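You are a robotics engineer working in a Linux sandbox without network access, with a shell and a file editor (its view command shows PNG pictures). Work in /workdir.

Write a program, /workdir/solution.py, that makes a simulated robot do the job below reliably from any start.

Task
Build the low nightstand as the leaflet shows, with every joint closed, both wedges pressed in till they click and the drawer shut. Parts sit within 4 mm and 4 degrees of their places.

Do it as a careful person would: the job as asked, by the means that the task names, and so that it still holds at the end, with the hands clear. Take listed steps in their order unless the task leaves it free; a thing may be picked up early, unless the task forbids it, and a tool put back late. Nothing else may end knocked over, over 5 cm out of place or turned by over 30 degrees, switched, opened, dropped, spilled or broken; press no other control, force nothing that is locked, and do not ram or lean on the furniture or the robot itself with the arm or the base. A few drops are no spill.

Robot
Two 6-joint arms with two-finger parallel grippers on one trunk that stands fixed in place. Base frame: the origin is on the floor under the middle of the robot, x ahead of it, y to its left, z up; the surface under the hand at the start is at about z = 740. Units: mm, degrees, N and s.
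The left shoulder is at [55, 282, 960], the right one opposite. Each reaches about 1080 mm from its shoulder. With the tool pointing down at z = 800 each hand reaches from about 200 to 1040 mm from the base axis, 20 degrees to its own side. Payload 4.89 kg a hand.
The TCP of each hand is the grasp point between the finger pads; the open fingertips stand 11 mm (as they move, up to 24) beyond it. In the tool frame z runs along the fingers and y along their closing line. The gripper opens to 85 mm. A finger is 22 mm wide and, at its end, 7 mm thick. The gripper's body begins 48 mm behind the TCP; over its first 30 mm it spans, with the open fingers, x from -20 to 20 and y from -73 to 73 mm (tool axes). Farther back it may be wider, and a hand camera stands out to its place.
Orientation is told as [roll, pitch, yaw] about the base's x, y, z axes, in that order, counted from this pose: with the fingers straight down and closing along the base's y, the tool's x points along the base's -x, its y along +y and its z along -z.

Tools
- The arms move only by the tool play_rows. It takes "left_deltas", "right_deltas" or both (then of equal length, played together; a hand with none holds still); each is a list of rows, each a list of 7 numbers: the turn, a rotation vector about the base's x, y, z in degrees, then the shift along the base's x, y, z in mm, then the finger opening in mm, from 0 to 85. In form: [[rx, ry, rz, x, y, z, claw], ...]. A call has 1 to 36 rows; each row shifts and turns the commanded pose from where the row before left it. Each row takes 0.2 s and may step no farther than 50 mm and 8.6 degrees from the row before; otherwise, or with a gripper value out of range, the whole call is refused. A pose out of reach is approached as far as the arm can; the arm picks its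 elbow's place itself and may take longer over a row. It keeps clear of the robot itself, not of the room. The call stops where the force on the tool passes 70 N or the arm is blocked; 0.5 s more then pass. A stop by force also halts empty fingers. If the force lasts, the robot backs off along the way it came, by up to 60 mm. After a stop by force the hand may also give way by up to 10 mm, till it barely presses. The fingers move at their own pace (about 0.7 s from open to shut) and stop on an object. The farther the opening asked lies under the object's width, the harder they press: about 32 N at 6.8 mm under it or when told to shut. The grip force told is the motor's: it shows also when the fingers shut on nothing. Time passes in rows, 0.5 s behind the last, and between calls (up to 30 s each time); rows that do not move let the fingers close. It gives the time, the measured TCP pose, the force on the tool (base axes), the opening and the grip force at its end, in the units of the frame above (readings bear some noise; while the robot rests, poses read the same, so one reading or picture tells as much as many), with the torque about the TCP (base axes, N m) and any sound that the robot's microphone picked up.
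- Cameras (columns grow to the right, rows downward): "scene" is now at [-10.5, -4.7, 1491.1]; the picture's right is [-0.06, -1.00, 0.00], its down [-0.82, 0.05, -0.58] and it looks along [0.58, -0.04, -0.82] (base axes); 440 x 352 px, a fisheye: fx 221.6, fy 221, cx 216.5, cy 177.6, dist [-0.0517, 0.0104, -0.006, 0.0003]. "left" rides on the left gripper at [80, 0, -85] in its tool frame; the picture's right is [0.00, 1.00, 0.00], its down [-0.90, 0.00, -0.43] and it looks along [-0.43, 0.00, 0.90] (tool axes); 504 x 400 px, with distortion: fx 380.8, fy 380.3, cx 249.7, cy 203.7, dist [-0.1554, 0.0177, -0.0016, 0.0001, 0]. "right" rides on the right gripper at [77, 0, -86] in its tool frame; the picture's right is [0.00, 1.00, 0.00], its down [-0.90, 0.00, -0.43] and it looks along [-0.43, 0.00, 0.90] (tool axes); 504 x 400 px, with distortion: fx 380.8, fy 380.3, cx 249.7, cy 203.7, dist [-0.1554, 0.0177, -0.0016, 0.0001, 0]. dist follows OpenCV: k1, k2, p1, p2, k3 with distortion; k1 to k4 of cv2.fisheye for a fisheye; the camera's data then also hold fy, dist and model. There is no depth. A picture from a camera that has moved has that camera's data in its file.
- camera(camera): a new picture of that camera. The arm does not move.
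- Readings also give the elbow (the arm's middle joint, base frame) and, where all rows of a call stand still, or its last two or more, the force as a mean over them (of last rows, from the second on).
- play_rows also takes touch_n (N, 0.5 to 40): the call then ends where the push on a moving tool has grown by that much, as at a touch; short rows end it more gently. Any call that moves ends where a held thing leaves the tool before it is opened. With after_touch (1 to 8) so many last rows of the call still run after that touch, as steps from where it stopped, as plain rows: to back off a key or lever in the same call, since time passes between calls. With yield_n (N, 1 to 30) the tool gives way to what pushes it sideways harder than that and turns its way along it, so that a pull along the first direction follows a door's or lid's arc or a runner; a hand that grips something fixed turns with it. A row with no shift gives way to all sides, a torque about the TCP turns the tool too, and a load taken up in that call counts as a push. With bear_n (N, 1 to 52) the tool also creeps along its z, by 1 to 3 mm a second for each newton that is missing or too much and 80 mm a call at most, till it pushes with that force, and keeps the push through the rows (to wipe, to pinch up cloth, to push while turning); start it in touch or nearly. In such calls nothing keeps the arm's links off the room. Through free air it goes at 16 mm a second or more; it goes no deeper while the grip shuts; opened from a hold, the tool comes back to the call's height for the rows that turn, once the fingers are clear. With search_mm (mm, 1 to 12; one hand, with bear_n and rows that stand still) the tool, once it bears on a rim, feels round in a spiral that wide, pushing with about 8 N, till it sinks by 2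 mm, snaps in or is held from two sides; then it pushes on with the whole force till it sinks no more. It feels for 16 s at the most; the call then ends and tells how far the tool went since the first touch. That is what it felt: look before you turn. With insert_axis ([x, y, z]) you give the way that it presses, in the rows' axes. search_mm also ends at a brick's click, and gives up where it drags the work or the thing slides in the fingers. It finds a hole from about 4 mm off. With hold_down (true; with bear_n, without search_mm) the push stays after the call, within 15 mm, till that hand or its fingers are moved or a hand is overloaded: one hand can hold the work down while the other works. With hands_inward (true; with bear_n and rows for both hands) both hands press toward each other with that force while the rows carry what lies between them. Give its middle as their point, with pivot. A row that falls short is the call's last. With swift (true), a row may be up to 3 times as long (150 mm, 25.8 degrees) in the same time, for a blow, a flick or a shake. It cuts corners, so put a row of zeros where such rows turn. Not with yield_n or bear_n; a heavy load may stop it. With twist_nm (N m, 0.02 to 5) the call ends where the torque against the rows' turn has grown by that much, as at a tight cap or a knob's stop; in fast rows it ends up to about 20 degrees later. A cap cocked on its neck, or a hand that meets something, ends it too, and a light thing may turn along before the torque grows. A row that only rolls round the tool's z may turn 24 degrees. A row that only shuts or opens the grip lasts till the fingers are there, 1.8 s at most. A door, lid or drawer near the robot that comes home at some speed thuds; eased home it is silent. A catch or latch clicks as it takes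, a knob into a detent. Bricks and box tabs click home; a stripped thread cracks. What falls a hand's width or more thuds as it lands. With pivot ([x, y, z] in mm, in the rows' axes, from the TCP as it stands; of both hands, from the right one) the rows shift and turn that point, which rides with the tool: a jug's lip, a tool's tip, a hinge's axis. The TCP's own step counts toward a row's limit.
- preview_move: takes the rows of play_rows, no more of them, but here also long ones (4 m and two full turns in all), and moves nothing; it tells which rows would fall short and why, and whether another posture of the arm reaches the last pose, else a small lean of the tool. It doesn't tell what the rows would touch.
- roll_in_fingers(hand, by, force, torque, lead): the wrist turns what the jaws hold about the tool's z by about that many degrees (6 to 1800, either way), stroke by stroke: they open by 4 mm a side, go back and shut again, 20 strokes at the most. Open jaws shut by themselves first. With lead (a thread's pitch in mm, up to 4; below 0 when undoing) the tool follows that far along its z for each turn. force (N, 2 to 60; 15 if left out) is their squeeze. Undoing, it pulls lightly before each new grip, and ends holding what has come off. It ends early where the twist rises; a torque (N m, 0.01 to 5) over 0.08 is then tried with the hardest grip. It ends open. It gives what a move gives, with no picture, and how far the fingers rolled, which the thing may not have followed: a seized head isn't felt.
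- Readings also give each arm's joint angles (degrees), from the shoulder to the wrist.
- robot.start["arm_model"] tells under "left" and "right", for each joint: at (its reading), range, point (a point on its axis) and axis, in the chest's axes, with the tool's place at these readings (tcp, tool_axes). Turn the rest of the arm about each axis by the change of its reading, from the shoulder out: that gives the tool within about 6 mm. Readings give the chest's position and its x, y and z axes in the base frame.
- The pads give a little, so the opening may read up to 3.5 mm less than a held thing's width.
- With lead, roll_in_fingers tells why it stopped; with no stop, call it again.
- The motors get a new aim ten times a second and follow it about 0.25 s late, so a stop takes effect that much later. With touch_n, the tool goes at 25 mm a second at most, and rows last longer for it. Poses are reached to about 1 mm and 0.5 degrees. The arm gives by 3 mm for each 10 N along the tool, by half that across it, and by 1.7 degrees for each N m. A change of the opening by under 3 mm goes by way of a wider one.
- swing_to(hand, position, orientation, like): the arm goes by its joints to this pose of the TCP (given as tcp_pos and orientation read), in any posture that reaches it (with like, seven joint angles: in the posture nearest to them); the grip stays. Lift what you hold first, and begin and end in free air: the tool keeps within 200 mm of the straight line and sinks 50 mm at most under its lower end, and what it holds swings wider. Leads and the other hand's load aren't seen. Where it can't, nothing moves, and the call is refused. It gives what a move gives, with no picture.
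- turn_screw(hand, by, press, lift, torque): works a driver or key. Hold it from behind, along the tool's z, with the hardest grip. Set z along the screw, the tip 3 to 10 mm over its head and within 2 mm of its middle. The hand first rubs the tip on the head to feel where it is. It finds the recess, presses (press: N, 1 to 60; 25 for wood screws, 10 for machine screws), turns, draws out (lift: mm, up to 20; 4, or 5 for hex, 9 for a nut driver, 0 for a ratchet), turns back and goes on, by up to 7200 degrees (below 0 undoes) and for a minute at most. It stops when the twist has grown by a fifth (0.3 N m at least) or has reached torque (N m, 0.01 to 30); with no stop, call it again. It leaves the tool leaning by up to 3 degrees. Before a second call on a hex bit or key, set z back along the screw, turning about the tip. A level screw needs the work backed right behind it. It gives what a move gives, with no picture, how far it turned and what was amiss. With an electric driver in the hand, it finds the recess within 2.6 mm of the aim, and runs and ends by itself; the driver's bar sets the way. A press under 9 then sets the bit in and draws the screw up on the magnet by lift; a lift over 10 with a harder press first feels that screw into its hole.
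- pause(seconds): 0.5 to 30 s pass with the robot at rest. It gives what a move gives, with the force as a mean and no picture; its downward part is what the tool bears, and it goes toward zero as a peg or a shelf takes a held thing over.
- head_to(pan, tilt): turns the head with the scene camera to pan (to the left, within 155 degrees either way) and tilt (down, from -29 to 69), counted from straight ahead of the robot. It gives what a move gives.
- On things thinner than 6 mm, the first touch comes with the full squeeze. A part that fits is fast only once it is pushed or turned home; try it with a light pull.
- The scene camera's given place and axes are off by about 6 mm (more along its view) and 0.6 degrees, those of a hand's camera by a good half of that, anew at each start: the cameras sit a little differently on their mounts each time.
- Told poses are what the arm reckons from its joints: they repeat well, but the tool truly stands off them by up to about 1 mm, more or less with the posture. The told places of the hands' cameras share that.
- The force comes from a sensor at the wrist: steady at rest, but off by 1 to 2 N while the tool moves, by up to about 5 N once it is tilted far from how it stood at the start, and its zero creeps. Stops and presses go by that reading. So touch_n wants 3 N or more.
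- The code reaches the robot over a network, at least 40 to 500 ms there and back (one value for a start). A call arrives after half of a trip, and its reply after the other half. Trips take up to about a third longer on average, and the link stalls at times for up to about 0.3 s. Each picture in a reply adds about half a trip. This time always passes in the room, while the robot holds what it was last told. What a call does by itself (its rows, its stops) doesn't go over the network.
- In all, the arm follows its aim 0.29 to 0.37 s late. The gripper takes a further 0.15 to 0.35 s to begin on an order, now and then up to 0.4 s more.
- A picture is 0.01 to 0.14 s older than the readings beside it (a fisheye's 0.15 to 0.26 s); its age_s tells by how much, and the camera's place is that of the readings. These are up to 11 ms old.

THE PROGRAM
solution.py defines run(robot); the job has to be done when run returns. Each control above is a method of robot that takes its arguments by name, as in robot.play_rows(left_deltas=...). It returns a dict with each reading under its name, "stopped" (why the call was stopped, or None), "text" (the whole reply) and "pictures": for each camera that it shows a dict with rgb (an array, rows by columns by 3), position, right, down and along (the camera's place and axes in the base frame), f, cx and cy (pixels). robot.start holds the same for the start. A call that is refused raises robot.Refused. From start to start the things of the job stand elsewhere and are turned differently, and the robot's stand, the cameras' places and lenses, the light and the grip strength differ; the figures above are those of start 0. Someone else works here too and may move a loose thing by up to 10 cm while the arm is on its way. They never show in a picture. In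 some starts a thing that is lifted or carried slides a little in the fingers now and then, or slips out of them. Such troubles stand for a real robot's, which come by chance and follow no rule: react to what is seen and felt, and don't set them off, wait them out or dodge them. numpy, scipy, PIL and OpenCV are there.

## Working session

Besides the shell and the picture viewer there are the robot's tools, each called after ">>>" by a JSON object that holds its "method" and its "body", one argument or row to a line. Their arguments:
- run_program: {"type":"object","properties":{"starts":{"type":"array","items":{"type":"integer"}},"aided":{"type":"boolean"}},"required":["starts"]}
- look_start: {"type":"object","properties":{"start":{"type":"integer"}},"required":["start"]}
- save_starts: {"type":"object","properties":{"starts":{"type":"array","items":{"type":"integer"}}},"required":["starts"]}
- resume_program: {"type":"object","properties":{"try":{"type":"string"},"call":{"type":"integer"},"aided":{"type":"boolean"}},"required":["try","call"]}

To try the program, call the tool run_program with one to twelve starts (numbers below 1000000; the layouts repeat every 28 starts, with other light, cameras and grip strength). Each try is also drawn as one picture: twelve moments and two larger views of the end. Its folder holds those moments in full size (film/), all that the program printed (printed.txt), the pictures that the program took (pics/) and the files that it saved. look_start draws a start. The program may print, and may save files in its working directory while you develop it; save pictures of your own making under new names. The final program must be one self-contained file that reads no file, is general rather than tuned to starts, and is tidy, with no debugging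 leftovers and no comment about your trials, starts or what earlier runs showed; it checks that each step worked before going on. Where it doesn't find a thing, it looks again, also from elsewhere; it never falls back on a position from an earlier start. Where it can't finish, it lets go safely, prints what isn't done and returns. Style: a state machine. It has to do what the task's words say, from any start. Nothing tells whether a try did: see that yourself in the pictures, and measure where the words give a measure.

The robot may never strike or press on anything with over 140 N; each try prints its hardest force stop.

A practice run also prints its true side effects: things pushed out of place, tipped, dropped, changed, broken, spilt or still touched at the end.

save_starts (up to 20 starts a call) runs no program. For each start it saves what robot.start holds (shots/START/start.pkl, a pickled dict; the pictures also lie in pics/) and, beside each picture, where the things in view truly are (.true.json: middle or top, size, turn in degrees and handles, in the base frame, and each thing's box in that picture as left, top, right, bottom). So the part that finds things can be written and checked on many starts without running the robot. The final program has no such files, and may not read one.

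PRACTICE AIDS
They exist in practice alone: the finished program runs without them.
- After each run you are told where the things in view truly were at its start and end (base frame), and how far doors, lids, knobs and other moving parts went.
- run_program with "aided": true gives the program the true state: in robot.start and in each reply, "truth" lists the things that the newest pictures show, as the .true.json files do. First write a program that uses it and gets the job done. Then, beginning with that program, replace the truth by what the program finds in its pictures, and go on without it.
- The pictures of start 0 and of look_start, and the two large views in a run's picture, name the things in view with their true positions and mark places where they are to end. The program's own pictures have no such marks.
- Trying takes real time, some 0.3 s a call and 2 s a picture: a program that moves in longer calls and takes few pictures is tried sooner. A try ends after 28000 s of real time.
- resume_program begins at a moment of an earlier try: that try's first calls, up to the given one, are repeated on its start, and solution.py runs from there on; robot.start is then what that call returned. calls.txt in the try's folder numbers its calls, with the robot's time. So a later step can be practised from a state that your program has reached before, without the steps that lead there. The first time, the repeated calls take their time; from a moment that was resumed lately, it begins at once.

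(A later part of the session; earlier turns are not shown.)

```bash
cd /workdir; cat src/h_planning.py; cat dev/brief.py dev/join.sh dev/ovs.py
```

```text
# ---------------------------------------------------------------------------
# Planning how a part gets into the grasp that its joint needs
# ---------------------------------------------------------------------------
REGRASP_COST = 3.0
Regrasp = collections.namedtuple("Regrasp", "hold station taken")   # taken: the other hand's grasp in a hand-over
Slide = collections.namedtuple("Slide", "part hand tool by")
HAND_BALLS = np.array([(0, 18, 8, 14), (0, -18, 8, 14), (0, 26, -22, 18), (0, -26, -22, 18), (0, 40, -62, 30),
                       (0, -40, -62, 30), (0, 0, -100, 42), (0, 0, -170, 45), (84, 0, -99, 30)], float)


def best_of(costs):
    """The (hand, grasp) indices of the least cost."""
    return tuple(map(int, np.unravel_index(costs.argmin(), costs.shape)))


class Transfer:
    """The ways to hold one part, as arrays of costs with a row for each hand and a column for each grasp."""

    def __init__(self, bench, part):
        self.bench, self.part, self.held = bench, part, isinstance(part.carrier, Hand)
        self.grasps = grasps_of(part.shape).with_held(part) if self.held else grasps_of(part.shape)
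        self.obstacles = bench.solids([part])
        self.any = np.zeros((2, len(self.grasps.poses)))

    def along(self, poses, among):
        """The costs of holding the part at all the poses, for the holds whose cost so far is finite."""
        return np.array([self.grasps.costs(hand.arm, np.isfinite(row), poses, self.obstacles)
                         + hand.misgivings(poses[-1] @ self.grasps.poses)
                         for hand, row in zip(self.bench.hands, among)])

    def lifting(self, pose, among):
        return self.along([pose, moved(pose, LIFT * Z)], among)

    def rolling(self, pose):
        """The costs of holds in which the wrist has to roll the long way round to bring the part to a pose."""
        rolls = [[hand.arm.joints(end @ self.grasps.poses)[0][:, 5] for hand in self.bench.hands] for end in (self.part.pose, pose)]
        return (np.abs(np.subtract(*rolls)) > 190) * (0.3 + norm(self.grasps.twists, axis=1))

    def later(self, stations):
        """Where the part, put at these stations, will be when it is taken again."""
        return stations

    lifting_later = lifting

    def present(self):
        """The holds that are to be had without a regrasp."""
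        if not self.held:
            return self.lifting(self.part.pose, self.any) + self.grasps.flaws
        holds = self.any + np.inf
        holds[self.bench.hands.index(self.part.carrier), -1] = self.grasps.flaws[-1]
        return holds

    def _clear(self, poses, least, obstacles=None):
        return Solids.of(self.part.shape, poses).clearance(obstacles or self.obstacles, least + 1) >= least

    def resting_places(self):
        """Poses in which the part could be put down, on the table or on the base."""
        shape, random, count = self.part.shape, np.random.default_rng(1), 14000
        spots = np.column_stack([random.uniform(TABLE.low[0] + 45, 980, count),
                                 random.uniform(TABLE.low[1] + 80, TABLE.high[1] - 80, count), np.full(count, TABLE_Z)])
        spots[:1000] = place(self.bench.base.pose, random.uniform(-1, 1, (1000, 3)) * (70, 90, 0) + BASE.high[2] * Z)
        rests = np.array([shape.lying(rotation, np.zeros(3)) for rotation, steadiness in shape.rests if steadiness > 14])
        poses = np.tile(np.eye(4), (count, 1, 1))
        poses[:, :3, :3], poses[:, :3, 3] = turn(np.outer(random.uniform(0, 360, count), Z)), spots
        poses = poses @ rests[random.integers(len(rests), size=count)]
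        return poses[(spots[:, 0] > TABLE.low[0] + 40) & self._clear(shift(z=14) @ poses, 12)]

    def meeting_places(self):
        """Poses over the table in which the part could pass from hand to hand."""
        random, count = np.random.default_rng(2), 2500
        rotations = (turn(np.outer(random.uniform(0, 90, count), Z)) @ turn(np.outer(random.choice([0, 0, 30, 45], count), Y))
                     @ Rotation.create_group("O").as_matrix()[random.integers(24, size=count)])
        poses = np.tile(np.eye(4), (count, 1, 1))
        poses[:, :3, :3] = rotations
        poses[:, :3, 3] = (random.uniform((TABLE.low[0] + 90, -200, TABLE_Z + 130), (900, 150, TABLE_Z + 320), (count, 3))
                           - rotations @ self.part.shape.centroid)
        return poses[self._clear(poses, 30)]

    def _bounds(self, stations, holds, resting):
        """For each station and hand, about the least that one of the holds costs there."""
        bounds, random = np.full((len(stations), 2), np.inf), np.random.default_rng(3)
        for side, hand in enumerate(self.bench.hands):
            chosen = np.flatnonzero(np.isfinite(holds[side]))
            chosen = chosen[np.argsort(holds[side, chosen] + random.uniform(0, 2.5, len(chosen)))[:160]]
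            for rows in np.array_split(np.arange(len(stations)), len(stations) // 600 + 1) if len(chosen) else ():
                joints, costs = self.grasps.reach_costs(hand.arm, chosen, stations[rows])
                if resting:
                    reached = np.isfinite(costs)
                    wrists = hand.arm.wrists(joints[reached])
                    low = (wrists[..., 2] < TABLE_Z + np.array([63, 46])) & (wrists[..., 0] > TABLE.low[0] - 50)
                    costs[reached] += np.where(low.any(1), np.inf, 0)
                    costs[self._lowest(stations[rows], chosen) < 2] = np.inf
                bounds[rows, side] = (costs + holds[side, chosen]).min(1)
        return bounds

    def _lowest(self, stations, chosen):
        """How far the hand stays above the surface on which the part rests."""
        ups, which = np.unique(stations[:, 2, :3].round(4), axis=0, return_inverse=True)
        lowest = np.zeros((len(ups), len(chosen)))
        for column, grasp in enumerate(chosen):
            hand = np.vstack([hand_shape(round(self.grasps.widths[grasp] + FINGER_GAP)).corners, CAMERA_SHAPE.corners])
            lowest[:, column] = (place(self.grasps.poses[grasp], hand) @ ups.T).min(0)
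        return (lowest - (self.part.shape.corners @ ups.T).min(0)[:, None])[which.ravel()]

    def _by_setting_down(self, station, holds, wanted):
        before = holds + self.lifting(station, holds)
        if np.isfinite(before).any():
            yield best_of(before), before.min() + self.lifting_later(station, wanted)

    def _by_handing_over(self, station, holds, wanted):
        grasps, before = self.grasps, holds + self.along([station], holds)
        after = self.along([station], wanted + before.min(1)[::-1, None])
        for side, giver in enumerate(self.bench.hands):
            given, taken = np.flatnonzero(np.isfinite(before[side])), np.flatnonzero(np.isfinite(after[1 - side]))
            if not len(given) or not len(taken):
                continue
            balls = [(grasps.poses[rows, :3, :3] @ HAND_BALLS[:, :3].T + grasps.poses[rows, :3, 3:]).astype(np.float32)
                     for rows in (given, taken)]
            overlap = np.array([(HAND_BALLS[:, 3] + HAND_BALLS[:, 3:] - norm(ball[:, :, None] - balls[1][:, :, None],
                                                                         axis=1)).max((1, 2)) for ball in balls[0]])
            pairs = before[side, given, None] + (after + wanted)[1 - side, taken] + 0.2 * np.maximum(overlap + 8, 0)
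            joints = giver.other.arm.joints(station @ grasps.poses[taken])[0]
            for grasp in given[np.argsort(pairs.min(1))[:2]]:
                body = giver.solids(giver.arm.joints((station @ grasps.poses[grasp])[None])[0][0],
                                    grasps.widths[grasp] + FINGER_GAP)
                gaps = Space(giver.other.arm, body, grasps.widths[taken].max() + FINGER_GAP).clearance(joints, 25)
                costs = self.any + np.inf
                costs[1 - side, taken] = (before[side, grasp] + after[1 - side, taken]
                                          + np.where(gaps < 6, np.inf, (25 - gaps) ** 2 / 300))
                yield (side, int(grasp)), costs

    def regrasps(self, holds, wanted, widely=False, kinds=(True, False)):
        """The costs of the wanted holds that one regrasp leads to, and for each that regrasp.
        Either the best is sought, or widely for many."""
        reached, moves, wanted = self.any + np.inf, {}, wanted + self.grasps.flaws
        if self.held:
            wanted[:, -1] = np.inf
        for resting in kinds:
            stations = self.resting_places if resting else self.meeting_places
            detours = REGRASP_COST + norm(stations[:, :3, :3] @ self.part.shape.middle + stations[:, :3, 3]
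                                          - self.part.middle, axis=1) / 800
            before, after = self._bounds(stations, holds, resting), self._bounds(self.later(stations), wanted, resting)
            bounds = detours + (before.min(1) + after.min(1) if resting else (before + after[:, ::-1]).min(1))
            order = np.argsort(bounds + np.random.default_rng(4).uniform(0, 6 if widely else 0.8, len(bounds)))
            found = 0
            for at in order[np.isfinite(bounds[order])][:150]:
                way = self._by_setting_down if resting else self._by_handing_over
                for hold, costs in way(stations[at], holds, wanted):
                    costs = costs + detours[at] + self.grasps.flaws
                    for key in map(tuple, np.argwhere(costs < reached).tolist()):
                        moves[key] = Regrasp(hold, stations[at], None if resting else key[1])
                    reached, found = np.minimum(reached, costs), found + np.isfinite(costs).any()
                if found >= (30 if widely else 12):
                    break
        return reached, moves

    def first_step(self, wanted):
        """The hold to begin with and the regrasp to follow it, with no station if none is needed.
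        None if two regrasps do not lead to a wanted hold."""
        holds = self.present()
        if not np.isfinite(holds).any() or not np.isfinite(wanted).any():
            return None
        step, cost = Regrasp(best_of(holds + wanted), None, None), (holds + wanted).min()
        if cost > holds.min() + (wanted + self.grasps.flaws).min() + REGRASP_COST + 1:
            once, moves = self.regrasps(holds, wanted)
            if (once + wanted).min() < cost:
                step, cost = moves[best_of(once + wanted)], (once + wanted).min()
        if not np.isfinite(cost):
            some = np.random.default_rng(5).random(self.any.shape) < 700 / self.any.shape[1]
            once, moves = self.regrasps(holds, np.where(some, 0, np.inf), True)
            twice, later = self.regrasps(once, wanted)
            step = moves[later[best_of(twice + wanted)].hold] if later else None
        return step

    def slide_cost(self, by):
        """The cost of lifting the part after it is slid; if that cannot be done, the nearer the better."""
        lifting = (self.lifting(moved(self.part.pose, by), self.any) + self.grasps.flaws).min()
        return min(lifting + norm(by) / 300, 30 + by[0] / 50 if by[0] < 0 else np.inf)


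# ---------------------------------------------------------------------------
# Planning work with the shut fingertips
# ---------------------------------------------------------------------------
def fingertips_on(bench, part, spot, inward, by):
    """The best (hand, tool pose) with the shut fingertips just short of a spot of the part, from which they can
    push inward and go by the shift; None if there is none."""
    across = unit(np.cross(inward, [0.6, 0.8, 0.1]))
    pointings = [(0, inward)] + [(lean, turn(inward * azimuth) @ turn(across * lean) @ inward)
                                 for lean in (12, 24, 36, 46) for azimuth in range(0, 360, 30)]
    leans = np.repeat([lean for lean, _ in pointings], 12)
    tools = np.array([tool_along(spot - (8 + lean / 5) * inward, pointing, across) @ spin(Z, roll) @ shift(z=-tip_reach(0))
                      for lean, pointing in pointings for roll in range(0, 360, 30)])
    stages = [(tools, ()), (tools @ shift(z=-BACK_OFF), ())]
    stages += [(shift(*(share * by + 8 * inward)) @ tools, [part]) for share in np.linspace(0, 1, int(norm(by) / 35) + 2)]
    costs = np.array([leans / 10 + hand.misgivings(tools) + np.zeros(len(tools)) for hand in bench.hands])
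    for (row, hand), (poses, without) in itertools.product(zip(costs, bench.hands), stages):
        live = np.flatnonzero(np.isfinite(row))
        if len(live):
            gaps = Space(hand.arm, bench.solids(without), 0).tool_clearance(poses[live], 12)
            slack = hand.arm.joints(poses[live])[1]
            row[live] += np.where((gaps < 3) | (slack < 3), np.inf, ((12 - gaps) / 6 + (25 - slack).clip(0) / 8) / len(stages))
    side, best = best_of(costs)
    return (bench.hands[side], tools[best]) if np.isfinite(costs).any() else None


def top_spot(part, near):
    """A spot where fingertips from above meet the part's top, near a given point."""
    steps, levels = np.arange(-30, 31, 3.0), np.unique(part.corners[:, 2].round()) - 1
    columns = np.stack(np.meshgrid(*(near[:2, None] + steps), levels, indexing="ij"), -1)
    filled = part.shape.distance(place(inv(part.pose), columns.reshape(-1, 3))).reshape(columns.shape[:3]) < 0
    tops = (columns[..., 2] * filled).max(2).astype(np.float32)
    highest = (tops >= cv2.dilate(tops, np.ones((9, 9)))) & (tops > 0)
    merits = cv2.GaussianBlur(highest.astype(np.float32), (0, 0), 2) - np.hypot(steps, steps[:, None]) / 100
    i, j = best_of(np.where(highest, -merits, np.inf))
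    return np.array([*columns[i, j, 0, :2], tops[i, j] + 1])


def best_slide(bench, part, cost_of):
    """The way to slide a part over the table, by the shift of the least cost; None if there is none."""
    obstacles, centroid, choices = bench.solids([part]), place(part.pose, part.shape.centroid), []
    for angle, length in itertools.product(range(0, 360, 15), (30, 50, 75, 105, 150, 210)):
        by = turn(Z * angle) @ (length * X)
        poses = np.array([moved(part.pose, share * by + 15 * Z) for share in np.linspace(0, 1, 6)])
        gaps = Solids.of(part.shape, poses).clearance(obstacles, 12)
        if gaps.min() > gaps[0] - 1 and (np.abs(centroid + by - TABLE.middle) < (TABLE.high - TABLE.low) / 2 - 65)[:2].all():
            choices.append((cost_of(by), by))
    for cost, by in sorted(choices, key=lambda choice: choice[0])[:12]:
        found = np.isfinite(cost) and fingertips_on(bench, part, top_spot(part, centroid), -Z, by)
        if found:
            return Slide(part, *found, by)
    return None


def cost_with_base_slid(transfer, joint, by):
    """The cost of a joint once the bare base has been slid by so much."""
    base, before = transfer.bench.base, transfer.bench.base.pose
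    base.pose = moved(before, by)
    cost = joint.costs(Transfer(transfer.bench, transfer.part), transfer.any).min()
    base.pose = before
    return cost + norm(by) / 100


# ---------------------------------------------------------------------------
# Planning how the base is towed to where the arms reach all of the nightstand
# ---------------------------------------------------------------------------
POST_SITE = shift(TABLE.low[0] + 192, -305, TABLE_Z) @ spin(Z, -24)   # for the second post
SITE = shift(TABLE.low[0] + 128, -315, TABLE_Z) @ spin(Z, -87)        # for all that follows
RAIL = [(x, y, 0) for x in (0, 110) for y in (-116, 116)]             # points of the base that must stay on the table
TOWING_GIVE = 4.0      # degrees by which the post's joint and the hand give before the base turns
FRICTION_ARM = 165.0   # the torque that turns the base on the table, over the force that slides it (mm)


def off_site(post, site):
    """How far the base with this post is from a site, as a share of what the work there allows."""
    distance, angle = gap(post.pose, site @ post.local)
    return max(distance / 8, gap(post.carrier.pose, site)[1] / 3.5)


def towing_torques(poses, post):
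    """For each step between poses of the base its length, and the torque on the post over the sliding force (mm)."""
    steps = np.diff([(*pose[:2, 3], np.radians(heading(pose)) * FRICTION_ARM) for pose in poses], axis=0)
    levers, lengths = (poses[1:, :3, :3] + poses[:-1, :3, :3]) @ post.local[:3, 3] / 2, norm(steps, axis=1) + 0.1
    return lengths, (FRICTION_ARM * steps[:, 2] - levers[:, 0] * steps[:, 1] + levers[:, 1] * steps[:, 0]) / lengths


def towing_path(bench, post, start, site):
    """Poses of the base on a short and free way to a site, with little torque on the post."""
    ends = np.array([(*pose[:2, 3], heading(pose)) for pose in (start, site)])
    fixed = Solids.joined([Solids.of(thing.shape, thing.pose) for thing in bench.things if thing.shape in (RACK, WEDGE_BLOCK)])

    def poses_of(inner):
        return np.array([shift(x, y, TABLE_Z) @ spin(Z, angle) for x, y, angle in [ends[0], *inner.reshape(-1, 3), ends[1]]])

    def misfits(inner):
        poses = poses_of(inner)
        lengths, torques = towing_torques(poses, post)
        gaps = Solids.of(BASE, poses).clearance(fixed, 22)
        overhangs = [TABLE.low[0] + 15 - place(pose, RAIL)[:, 0].min() for pose in poses]
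        return np.concatenate([torques * np.sqrt(lengths) / 1500, lengths / 30, (22 - gaps) / 4, np.clip(overhangs, 0, None) / 3])

    return list(poses_of(least_squares(misfits, np.linspace(*ends, 10)[1:-1].ravel(), max_nfev=40).x))


def rides(poses, shape):
    """Which of the poses have the shape resting on the base rather than on the table."""
    return (poses[..., 2, :3] @ shape.corners.T).min(-1) + poses[..., 2, 3] > TABLE_Z + BASE.high[2] / 2


def is_in_the_way(part, path):
    """Whether the base would push the part along the path."""
    gaps = Solids.of(BASE, np.array(path)).clearance(Solids.of(part.shape, part.pose), 9)
    return not rides(part.pose, part.shape) and gaps.min() < 8


class Clearing(Transfer):
    """The ways to put a part aside, or on the base, so that this can be towed along a path."""

    def __init__(self, bench, part, path):
        super().__init__(bench, part)
        self.ride = path[-1] @ inv(path[0])
        self.swept = Solids.joined([Solids.of(BASE, pose) for pose in path])
        stations = self.resting_places[norm(self.resting_places[:, :2, 3] - part.pose[:2, 3], axis=1) < 450]
        riding = rides(stations, part.shape)
        free = riding | self._clear(stations, 20, self.swept)
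        around = bench.solids([thing for thing in bench.things if thing is part or bench.base in (thing, thing.carrier)])
        for pose in path:
            free[riding] &= self._clear(pose @ inv(path[0]) @ stations[riding], 15, around)
        self.resting_places = stations[free]
        bench.base.pose = path[-1]
        self.afterwards = Transfer(bench, part)
        bench.base.pose = path[0]

    def later(self, stations):
        return np.where(rides(stations, self.part.shape)[..., None, None], self.ride @ stations, stations)

    def lifting_later(self, pose, among):
        return self.afterwards.lifting(self.later(pose), among)

    def slide_cost(self, by):
        pose = moved(self.part.pose, by)
        if not self._clear(pose[None], 18, self.swept)[0]:
            return np.inf
        return min((self.afterwards.lifting(pose, self.any) + self.grasps.flaws).min(), 5) / 3 + norm(by) / 100

    def aside(self, joint):
        """The hold and the station, if possible one from which the part can go straight to its joint."""
        base, before, holds = self.bench.base, self.bench.base.pose, self.present()
        base.pose = self.ride @ before
        wanted = joint.costs(self.afterwards, self.any).min(0)
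        base.pose = before
        for goal in (wanted, self.any):
            once, moves = self.regrasps(holds, goal, kinds=[True])
            if moves:
                return moves[best_of(once + goal)]
        return None


def towing_hold(bench, post, path):
    """The hand and the grasp on the post for towing the base, and the leg of the path for which they serve well."""
    grasps, base, table = grasps_of(POST), bench.base, Solids.of(TABLE, np.eye(4))
    low = np.where(grasps.poses[:, 2, 3] < 140, grasps.poses[:, 2, 3] / 100, np.inf)
    own = np.array([low + 4 * (1 - grasps.covers) + hand.misgivings(post.pose @ grasps.poses) for hand in bench.hands])
    worst, choices = np.where(np.isfinite(own), 0, np.inf), []
    for count, (pose, before) in enumerate(zip(path, [path[1], *path]), 1):
        base.pose = pose
        for row, hand in zip(worst, bench.hands):
            row[:] = np.maximum(row, grasps.costs(hand.arm, np.isfinite(row), [post.pose], bench.solids([post])))
            row[np.isinf(grasps.costs(hand.arm, np.isfinite(row), [post.pose, before @ post.local], table))] = np.inf
        if count > 1 and np.isfinite(worst).any():
            choices.append(((worst + own).min() - 0.5 * count - 2 * (count == len(path)), count, *best_of(worst + own)))
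    base.pose = path[0]
    if not choices:
        raise Trouble("there is no hold by which to tow the base")
    _, count, side, grasp = min(choices)
    return bench.hands[side], grasps.poses[grasp], grasps.widths[grasp], path[:count]
import sys, glob, re
n = int(sys.argv[2]) if len(sys.argv) > 2 else 40; w = int(sys.argv[3]) if len(sys.argv) > 3 else 170
for d in sorted(glob.glob(f'/workdir/runs/{sys.argv[1]}*')):
    out, joint, open_ = [], None, False
    for l in open(d + '/log.txt'):
        l = l.rstrip().replace(', ', ' ')
        m = re.match(r'## (\d+) (\w+) (.*) t=(\d+)', l)
        if m:
            if m[3] != joint or not open_: out.append(f'[{m[3]} t={m[4]}]' if m[3] != joint else '   '); joint, open_ = m[3], True
            out[-1] += f' {m[1]}:{m[2].lower()}'
        elif re.match(r'!!|Trace|  File|\w*Error|   (CHECKED|TOWED|FOUND)', l) or 'leant' in l:
            l = re.sub(r"; the commanded pose.*", '', l).replace('the force on the tool changed by as much as was asked', 'TOUCH')
            if 'leant' in l: l = l.split()[0] + ' ' + l[l.index('leant') - 30:]
            if len(out) > 1 and l in out[-2:]: continue
            out.append(l); open_ = False
    print('==', d.split('/')[-1]); print('\n'.join(o[:w] for o in out[-n:]))
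#!/bin/bash
# join.sh run from to: the pushes of a joint
awk -v b=$2 -v c=$3 '$1==b{p=1} $1==c{p=0} p' $(ls -d /workdir/runs/$1* | tail -1)/log.txt | sed -e "s/; the commanded pose[^\"']*//; s/the force on the tool changed by as much as was asked/TOUCH/; s/, / /g; s/stopped in row//; s/(right hand)//; s/(left hand)//; s/{'touch_n': /T/; s/ t=[0-9.]*//" | grep -vE "camera|view errors|doubt|FIT" | cut -c1-${4:-170} | awk '/align/{a=$0; next} /^[0-9]* T/{if (a) print a; a=""; print; next} /ALL|leant|CHECKED|TROUBLE/'
"""ovs.py run:call[_name]... : small overlays in /tmp/a.png"""
import sys, glob, cv2, numpy as np
ims = []
for a in sys.argv[1:]:
    run, calls = a.split(':'); d = sorted(glob.glob(f'/workdir/runs/{run}*'))[-1]
    for n in calls.split(','):
        for f in sorted(glob.glob(f'{d}/ov/{int(n.split("_")[0]):04d}_{n.split("_")[1] if "_" in n else ""}*.jpg')):
            im = cv2.imread(f)
            for k in range(im.shape[1] // 1008):
                ims.append(cv2.putText(cv2.resize(im[:, k * 1008:(k + 1) * 1008], (630, 500), interpolation=cv2.INTER_AREA), d[-2:] + ' ' + f.split('/')[-1][:-4], (5, 22), 0, .7, (0, 255, 255), 2))
n = min(3 if len(ims) != 4 else 2, len(ims)); print(len(ims))
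while len(ims) % n: ims.append(ims[0] * 0)
cv2.imwrite('/tmp/a.png', np.vstack([np.hstack(ims[i:i + n]) for i in range(0, len(ims), n)]))
```

```bash
cd /workdir; python dev/brief.py 032_start2 70 190; ls runs/032_start2 | head -30 | tr '\n' ' '; ls runs/032_start1/*.png runs/032_start1/film | head -30
```

```text
== 032_start2
[None t=0] 0:survey
[right post t=41] 26:pick_up 34:set_down 42:pick_up 48:join 61:check
   CHECKED right post CHOOSE [[0.5 0.2 0.1]] [ 0.6  0.1  0.1  0.1  0.2 -0.8]
[left side arm t=155] 67:slide
[left post t=175] 75:pick_up 83:set_down 93:tow
   TOWED [886.4 -301.8 740.0] rot [0.0 0.0 -25.63]
    106:pick_up 115:hand_over 127:hand_over 138:join 150:check
   CHECKED left post CHOOSE [[-0.0 -0.1 0.2]] [-0.   0.1  0.2  0.  -0.1 -0.8]
[lowest back board t=397] 155:tow
   TOWED [804.0 -301.3 740.0] rot [-0.0 0.0 -79.91]
    167:tow
   TOWED [809.6 -305.1 740.0] rot [-0.0 0.0 -82.73]
    178:tow
   TOWED [812.3 -308.7 740.0] rot [-0.0 0.0 -84.31]
    189:pick_up 198:hand_over 209:join
!! TROUBLE 228 JOIN the back board has shifted too far in the right hand
    228:find 228:hand_over
!! TROUBLE 234 HAND_OVER the back board is not where it was
    234:find 234:hand_over
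!! TROUBLE 242 HAND_OVER the left hand did not get hold of the back board
    244:find 244:hand_over
!! TROUBLE 250 HAND_OVER the left hand did not get hold of the back board
    251:find 251:hand_over
!! TROUBLE 256 HAND_OVER the left hand has no free way
    257:find 257:hand_over
!! TROUBLE 263 HAND_OVER the back board is not where it was
    263:find 263:hand_over
!! TROUBLE 268 HAND_OVER the back board is not where it was
calls.txt film film.png log.txt ov pics printed.txt solution.py state_0000_SURVEY.pkl state_0026_CHOOSE.pkl state_0034_SET_DOWN.pkl state_0042_CHOOSE.pkl state_0048_JOIN.pkl state_0061_CHECK.pkl state_0067_CHOOSE.pkl state_0067_SLIDE.pkl state_0075_CHOOSE.pkl state_0083_SET_DOWN.pkl state_0093_CHOOSE.pkl state_0093_TOW.pkl state_0106_CHOOSE.pkl state_0138_JOIN.pkl state_0150_CHECK.pkl state_0155_CHOOSE.pkl state_0155_TOW.pkl state_0167_CHOOSE.pkl state_0167_TOW.pkl state_0178_CHOOSE.pkl state_0178_TOW.pkl state_0189_CHOOSE.pkl runs/032_start1/film.png

runs/032_start1/film:
00_0s.png
01_35s.png
02_116s.png
03_169s.png
04_243s.png
05_350s.png
06_551s.png
07_767s.png
08_951s.png
09_1120s.png
10_1396s.png
11_1586s.png
```

View /workdir/runs/032_start1/film.png

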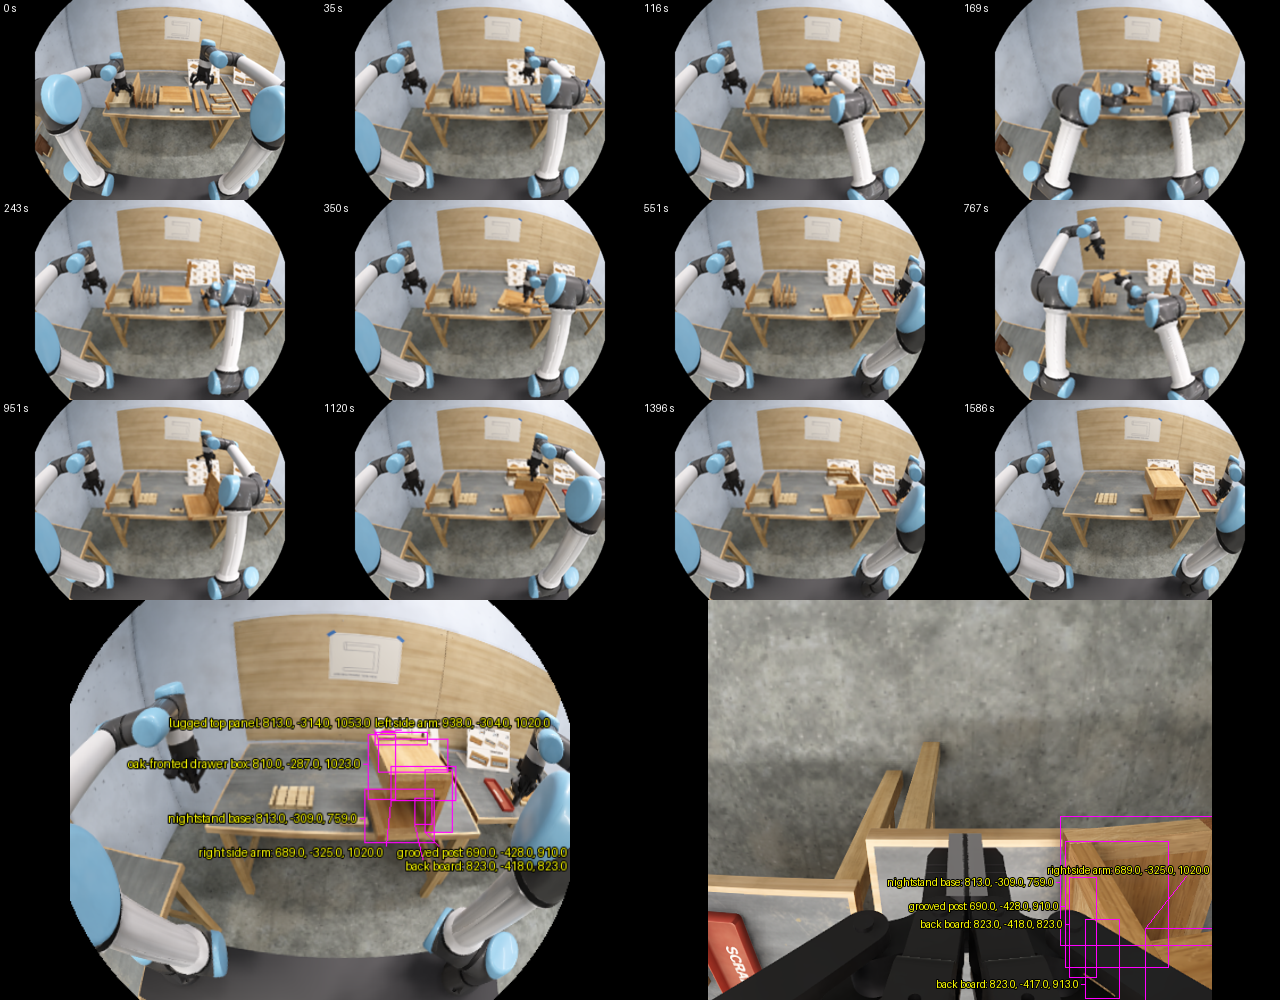

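```bash
cd /workdir; dev/join.sh 032_start2 209 229 200
```

```text
   ALL back board 3 n=320 share=0.80 moved [-0.6  0.4  0.1 -0.2 -0.   0.1] mine-true [-0.5 -1.1 0.4] tilt 1
   ALL post 3 n=448 share=0.90 moved [-0.6 -0.1 -0.3  0.1 -0.2 -0.5] mine-true [0.1 -1.4 1.2] tilt 0
   ALL post 3 n=476 share=0.84 moved [-0.4  2.3 -0.9 -0.2  0.2  0.8] mine-true [1.9 -1.1 0.4] tilt 0
      align [[-0.1 0.19 0.11] [1.12 0.18 0.74]]
218 T4} Rx9 d=[-0.0 0.0 -10.7] c=0 -> [757.5 -422.9 1128.5] [0.1 -15.2 -174.9] F[-2.1 -0.8 1.4] M[-0.01 -0.21 -0.01] w=8.0 g=20.0 
219 T8} Rx36 d=[-0.0 0.0 -144.0] c=0 -> [756.9 -424.0 1077.5] [0.0 -15.8 -174.8] F[-2.9 -0.3 -3.0] M[-0.1 0.12 0.04] w=8.0 g=20.1 [" 15 : TOUCH's line as far along as the tool got"]
220 T16} Rx36 d=[-0.0 0.0 -143.7] c=0 -> [758.6 -423.7 1035.6] [0.2 -11.0 -174.8] F[-3.2 -1.3 -1.8] M[-0.02 -0.3 0.06] w=8.0 g=19.3 [" 14 : TOUCH's line as far along as the tool got"]
   ALL back board 4 n=482 share=0.77 moved [-0.4 -0.1 -0.2 -0.3  0.   0.1] mine-true [-0.1 -1.0 -0.7] tilt 6
   ALL post 4 n=691 share=0.87 moved [2.9 2.5 0.  0.4 0.  1.2] mine-true [-0.1 -0.1 0.2] tilt 0
   ALL post 4 n=734 share=0.85 moved [-0.   4.8 -0.4 -0.3  0.   1.1] mine-true [1.7 -1.6 -1.0] tilt 0
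!! TROUBLE 228 JOIN the back board has shifted too far in the right hand
```

```bash
cd /workdir; awk '$1==209{p=1} $1==236{p=0} p' runs/032_start2/log.txt | sed -e "s/; the commanded pose[^\"']*//; s/the force on the tool changed by as much as was asked/TOUCH/; s/, / /g" | grep -v camera | cut -c1-230; sed -n 1,200p dev/hook.py | head -80
```

```text
   FIT back board 1 n=82 share=0.99 moved [ 0.1  0.1  0.3 -0.  -0.2 -0.1] mine-true [0.2 -0.8 0.4] tilt 90
   STEP JOIN hand 1 w 8.0 cover 0.73 [ -0. -68.  87.] [-0.   -0.25 -0.97] station None None 0.3s
## 209 JOIN lowest back board t=558
210 t=567.2  Rx35 d=[-39.7 -246.8 287.6] c=0 -> [755.8 -424.7 1173.4] [0.0 -14.5 -174.3] F[-0.6 0.4 -0.4] M[-0.05 -0.04 0.02] w=8.0 g=19.9 
   FIT back board 1 n=82 share=0.96 moved [ 0.   0.1 -0.   0.   0.2  0.1] mine-true [-0.3 -0.9 0.0] tilt 1
212 t=572.2  Lx18 d=[203.8 -666.7 28.2] c=34 -> [703.5 -287.5 1158.0] [0.2 -52.5 -47.8] F[2.0 0.4 1.4] M[0.03 0.34 -0.29] w=34.6 g=0.1 
214 t=574.2  Lx5 d=[82.0 42.5 -0.2] c=34 -> [784.1 -245.3 1158.6] [0.2 -52.7 -77.7] F[1.7 -0.9 0.1] M[0.05 0.2 -0.23] w=34.6 g=0.1 
   doubt 4.51 -> 1.57 with 2 views 0.3s
   FIT back board 3 n=316 share=0.76 moved [-0.4 -0.2  0.5  0.1  0.5 -0. ] mine-true [0.1 -0.6 0.3] tilt 1
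   ALL back board 3 n=320 share=0.80 moved [-0.6  0.4  0.1 -0.2 -0.   0.1] mine-true [-0.5 -1.1 0.4] tilt 1
   ALL post 3 n=448 share=0.90 moved [-0.6 -0.1 -0.3  0.1 -0.2 -0.5] mine-true [0.1 -1.4 1.2] tilt 0
   ALL post 3 n=476 share=0.84 moved [-0.4  2.3 -0.9 -0.2  0.2  0.8] mine-true [1.9 -1.1 0.4] tilt 0
   view errors [[0.1 -0.2 -0.1] [-0.4 -0.1 -0.4] [0.1 0.3 -0.1]]
216 t=577.5  Rx7 d=[1.9 1.1 -34.6] c=0 -> [758.1 -423.5 1139.2] [0.0 -15.2 -174.8] F[-0.2 0.2 -0.6] M[-0.02 0.04 0.01] w=8.0 g=19.6 
      align [[-0.18 0.4 0.31] [1.04 0.39 0.94]]
217 t=578.5  Rx1 d=[0.0 0.0 -0.6] c=0 -> [757.9 -423.6 1139.0] [0.0 -15.2 -174.8] F[-0.3 0.1 -0.5] M[0.01 0.02 0.01] w=8.0 g=19.6 
      align [[-0.1 0.19 0.11] [1.12 0.18 0.74]]
218 t=581.0 {'touch_n': 4} Rx9 d=[-0.0 0.0 -10.7] c=0 -> [757.5 -422.9 1128.5] [0.1 -15.2 -174.9] F[-2.1 -0.8 1.4] M[-0.01 -0.21 -0.01] w=8.0 g=20.0 
219 t=584.7 {'touch_n': 8} Rx36 d=[-0.0 0.0 -144.0] c=0 -> [756.9 -424.0 1077.5] [0.0 -15.8 -174.8] F[-2.9 -0.3 -3.0] M[-0.1 0.12 0.04] w=8.0 g=20.1 ["stopped in row 15 (right hand): TOUCH's line as far along as the tool got"]
220 t=588.3 {'touch_n': 16} Rx36 d=[-0.0 0.0 -143.7] c=0 -> [758.6 -423.7 1035.6] [0.2 -11.0 -174.8] F[-3.2 -1.3 -1.8] M[-0.02 -0.3 0.06] w=8.0 g=19.3 ["stopped in row 14 (right hand): TOUCH's line as far along as the tool got"]
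221 t=592.6  Rx18 d=[-0.7 0.1 103.4] c=0 -> [758.6 -423.7 1139.2] [0.0 -15.5 -174.7] F[-0.5 -0.1 -1.3] M[0.01 -0.01 0.01] w=8.0 g=19.7 
   FIT back board 1 n=84 share=0.88 moved [-0.1 -0.1 -0.4  0.   2.6  0.1] mine-true [0.9 -1.5 -4.7] tilt 6
223 t=595.1  Lx5 d=[-100.5 -20.8 16.0] c=34 -> [685.8 -265.1 1174.3] [0.1 -52.7 -47.7] F[2.1 0.2 1.1] M[0.07 0.31 -0.28] w=34.6 g=0.1 
   doubt 10.40 -> 0.30 with 1 views 0.1s
   FIT back board 2 n=268 share=0.68 moved [-1.9 -0.   1.7 -0.   6.   0. ] mine-true [0.2 -0.8 -1.7] tilt 6
225 t=597.6  Lx5 d=[106.1 20.3 -44.8] c=34 -> [791.0 -245.5 1128.6] [0.1 -52.3 -77.7] F[0.8 -1.0 0.8] M[0.14 0.15 -0.13] w=34.6 g=0.1 
227 t=600.0  Lx6 d=[-126.4 6.9 121.2] c=34 -> [664.5 -238.3 1251.1] [0.2 -32.4 -47.6] F[1.4 0.5 0.5] M[-0.07 0.22 -0.19] w=34.6 g=0.0 
   doubt 1.96 -> 1.32 with 2 views 0.3s
   FIT back board 4 n=479 share=0.72 moved [-0.1 -0.1 -0.3 -0.3  0.1  0.1] mine-true [0.2 -0.9 -1.1] tilt 6
   FIT back board 4 n=477 share=0.74 moved [-0.3 -0.4 -0.7 -0.2  0.   0.1] mine-true [0.1 -0.6 -0.3] tilt 6
   FIT post 4 n=686 share=0.84 moved [ 2.4  2.3 -0.1  0.4  0.   0.8] mine-true [-0.4 0.5 0.0] tilt 0
   FIT post 4 n=732 share=0.85 moved [-0.1  4.7 -0.3 -0.3  0.   0.9] mine-true [1.6 -1.5 -0.9] tilt 0
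   ALL back board 4 n=482 share=0.77 moved [-0.4 -0.1 -0.2 -0.3  0.   0.1] mine-true [-0.1 -1.0 -0.7] tilt 6
   ALL post 4 n=691 share=0.87 moved [2.9 2.5 0.  0.4 0.  1.2] mine-true [-0.1 -0.1 0.2] tilt 0
   ALL post 4 n=734 share=0.85 moved [-0.   4.8 -0.4 -0.3  0.   1.1] mine-true [1.7 -1.6 -1.0] tilt 0
   view errors [[0.1 -0.3 -0.2] [-0.2 -0.1 -0.0] [0.0 -0.3 -0.4] [-0.1 0.2 -0.4]]
!! TROUBLE 228 JOIN the back board has shifted too far in the right hand
## 228 FIND lowest back board t=600
   STEP HAND_OVER hand 1 w 8.0 cover 0.73 [ -0. -63.  87.] [-0.01 -0.37 -0.93] station [ 794. -192.  996.] 1747 3.3s
## 228 HAND_OVER lowest back board t=600
229 t=611.3  Lx17 d=[-165.7 617.9 -120.1] c=34 -> [498.7 379.5 1130.4] [-0.2 -0.1 0.4] F[0.1 0.5 0.0] M[-0.07 0.02 -0.01] w=34.6 g=0.0 
230 t=619.4  Rx36 d=[55.5 196.2 -84.0] c=0 -> [814.8 -227.5 1054.7] [89.1 -0.3 -99.4] F[3.6 0.7 -2.8] M[-0.01 0.01 -0.3] w=8.0 g=19.6 
231 t=621.0  Rx4 d=[-48.3 -33.9 -59.3] c=0 -> [766.5 -261.0 995.7] [89.1 -0.3 -99.4] F[3.5 1.4 -2.7] M[-0.01 0.01 -0.4] w=8.0 g=19.8 
   FIT back board 1 n=158 share=0.89 moved [-22.7  -1.1  13.7   0.1 -27.8   0.9] mine-true [3.1 -10.8 0.4] tilt 89
233 t=625.2  Lx12 d=[236.9 -412.7 9.4] c=34 -> [735.5 -33.5 1139.9] [0.3 -32.3 -69.8] F[1.4 -0.3 0.6] M[0.04 0.24 -0.15] w=34.6 g=0.1 
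   doubt 10.39 -> 0.33 with 1 views 0.2s
   FIT back board 2 n=350 share=0.47 moved [-0.  -0.1  1.4 -0.1  0.8  0.1] mine-true [-38.1 30.7 1.8] tilt 89
!! TROUBLE 234 HAND_OVER the back board is not where it was
## 234 FIND lowest back board t=625
   STEP HAND_OVER hand 1 w 8.0 cover 0.73 [ -0. -63.  87.] [-0.01 -0.37 -0.93] station [783. -99. 885.] 1747 3.3s
## 234 HAND_OVER lowest back board t=625
235 t=632.5  Lx12 d=[-236.1 413.3 -9.8] c=34 -> [499.3 380.0 1130.0] [-0.3 -0.2 0.2] F[1.1 0.3 0.3] M[-0.05 0.15 -0.01] w=34.6 g=0.1 

# ---- development aids (never part of the final program) ----
import pickle, time, sys, traceback
np.set_printoptions(suppress=True, linewidth=220, precision=2)
LOG = open('log.txt', 'w', buffering=1)
def log(*a): print(*a, file=LOG)
class Proxy:
    def __init__(s, robot, n=0):
        s._r, s.n, s.start, s.Refused, s.truth, s.t = robot, n, robot.start, robot.Refused, None, 0
    def __getattr__(s, name):
        f = getattr(s._r, name)
        def call(**k):
            t0 = time.time()
            s.n += 1
            try: r = f(**k)
            except s.Refused as e:
                log(s.n, name, 'REFUSED', e); raise
            if r.get('truth'): s.truth = r['truth']
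            o = {a: (np.round(b, 2).tolist() if not isinstance(b, (str, bool)) else b) for a, b in k.items() if not a.endswith('_deltas')}
            msg = ''
            for h in ('left', 'right'):
                if h + '_deltas' in k:
                    d = np.array(k[h + '_deltas'])
                    msg += f" {h[0].upper()}x{len(d)} d={d[:, 3:6].sum(0).round(1).tolist()} c={d[-1, 6]:.0f} -> {r[h + '_tcp_pos']} {r[h + '_orientation']} F{r[h + '_wrist_force']} M{r[h + '_moment']} w={r[h + '_width']} g={r[h + '_grip_force']}"
            extra = [l for l in r['text'].split('\n') if l and not l.startswith(('time', 'left_', 'right_', 'chest', 'head ', 'left joints', 'right joints'))] if name != 'camera' else ''
            s.t = r.get('time', s.t)
            log(f"{s.n} t={s.t} {name if name != 'play_rows' else ''}{o or ''}{msg}", extra or '')
            return r
        return call
class _P(pickle.Pickler):
    def persistent_id(s, o):
        if isinstance(o, Proxy): return 'ROBOT'
        if isinstance(o, (type, Shape)) or type(o).__name__ in ('Kind', 'function'):
            for k, v in globals().items():
                if v is o: return k
class _U(pickle.Unpickler):
    def persistent_load(s, k): return s.robot if k == 'ROBOT' else globals()[k]
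def save_state(robot, obj, tag):
    with open(f'state_{robot.n:04d}_{tag}.pkl', 'wb') as f: _P(f).dump(obj)
def load_state(robot, path):
    u = _U(open(path, 'rb')); u.robot = robot
    if robot is not None: robot.n = int(path.split('state_')[1][:4])
    b = u.load(); b.state = State[path.split('state_')[1][5:-4]]
    return b
def pose_text(T):
    return f"{T[:3, 3].round(1).tolist()} rot {turn_vector(T[:3, :3]).round(2).tolist()}"
def upgrade(builder):
    """bring the pickled state up to date with the source"""
    b = builder.bench; old = {j.name: j for j in builder.joints}; new = leaflet(b)
    for j in new:
        if j.name in old:
            o = old[j.name]; j.part = o.part; j.closed = getattr(o, 'closed', bool(o.part))
            for k in ('presses', 'clicks_before'):
                if hasattr(o, k): setattr(j, k, getattr(o, k))
            if builder.joint is o: builder.joint = j
    builder.joints = new; builder.troubles = []; builder.states = 0
    for o, k, v in [(builder, 'missing', {}), (builder, 'path', None), (b, 'attempt', None), (b, 'failed', []), (b, 'clicks', 0)] + [(t, 'rested', None) for t in b.things]:
        if not hasattr(o, k): setattr(o, k, v)
```

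```bash
cd /workdir; python dev/ovs.py 032_start2:217_all,228_all
```

```text
4
```

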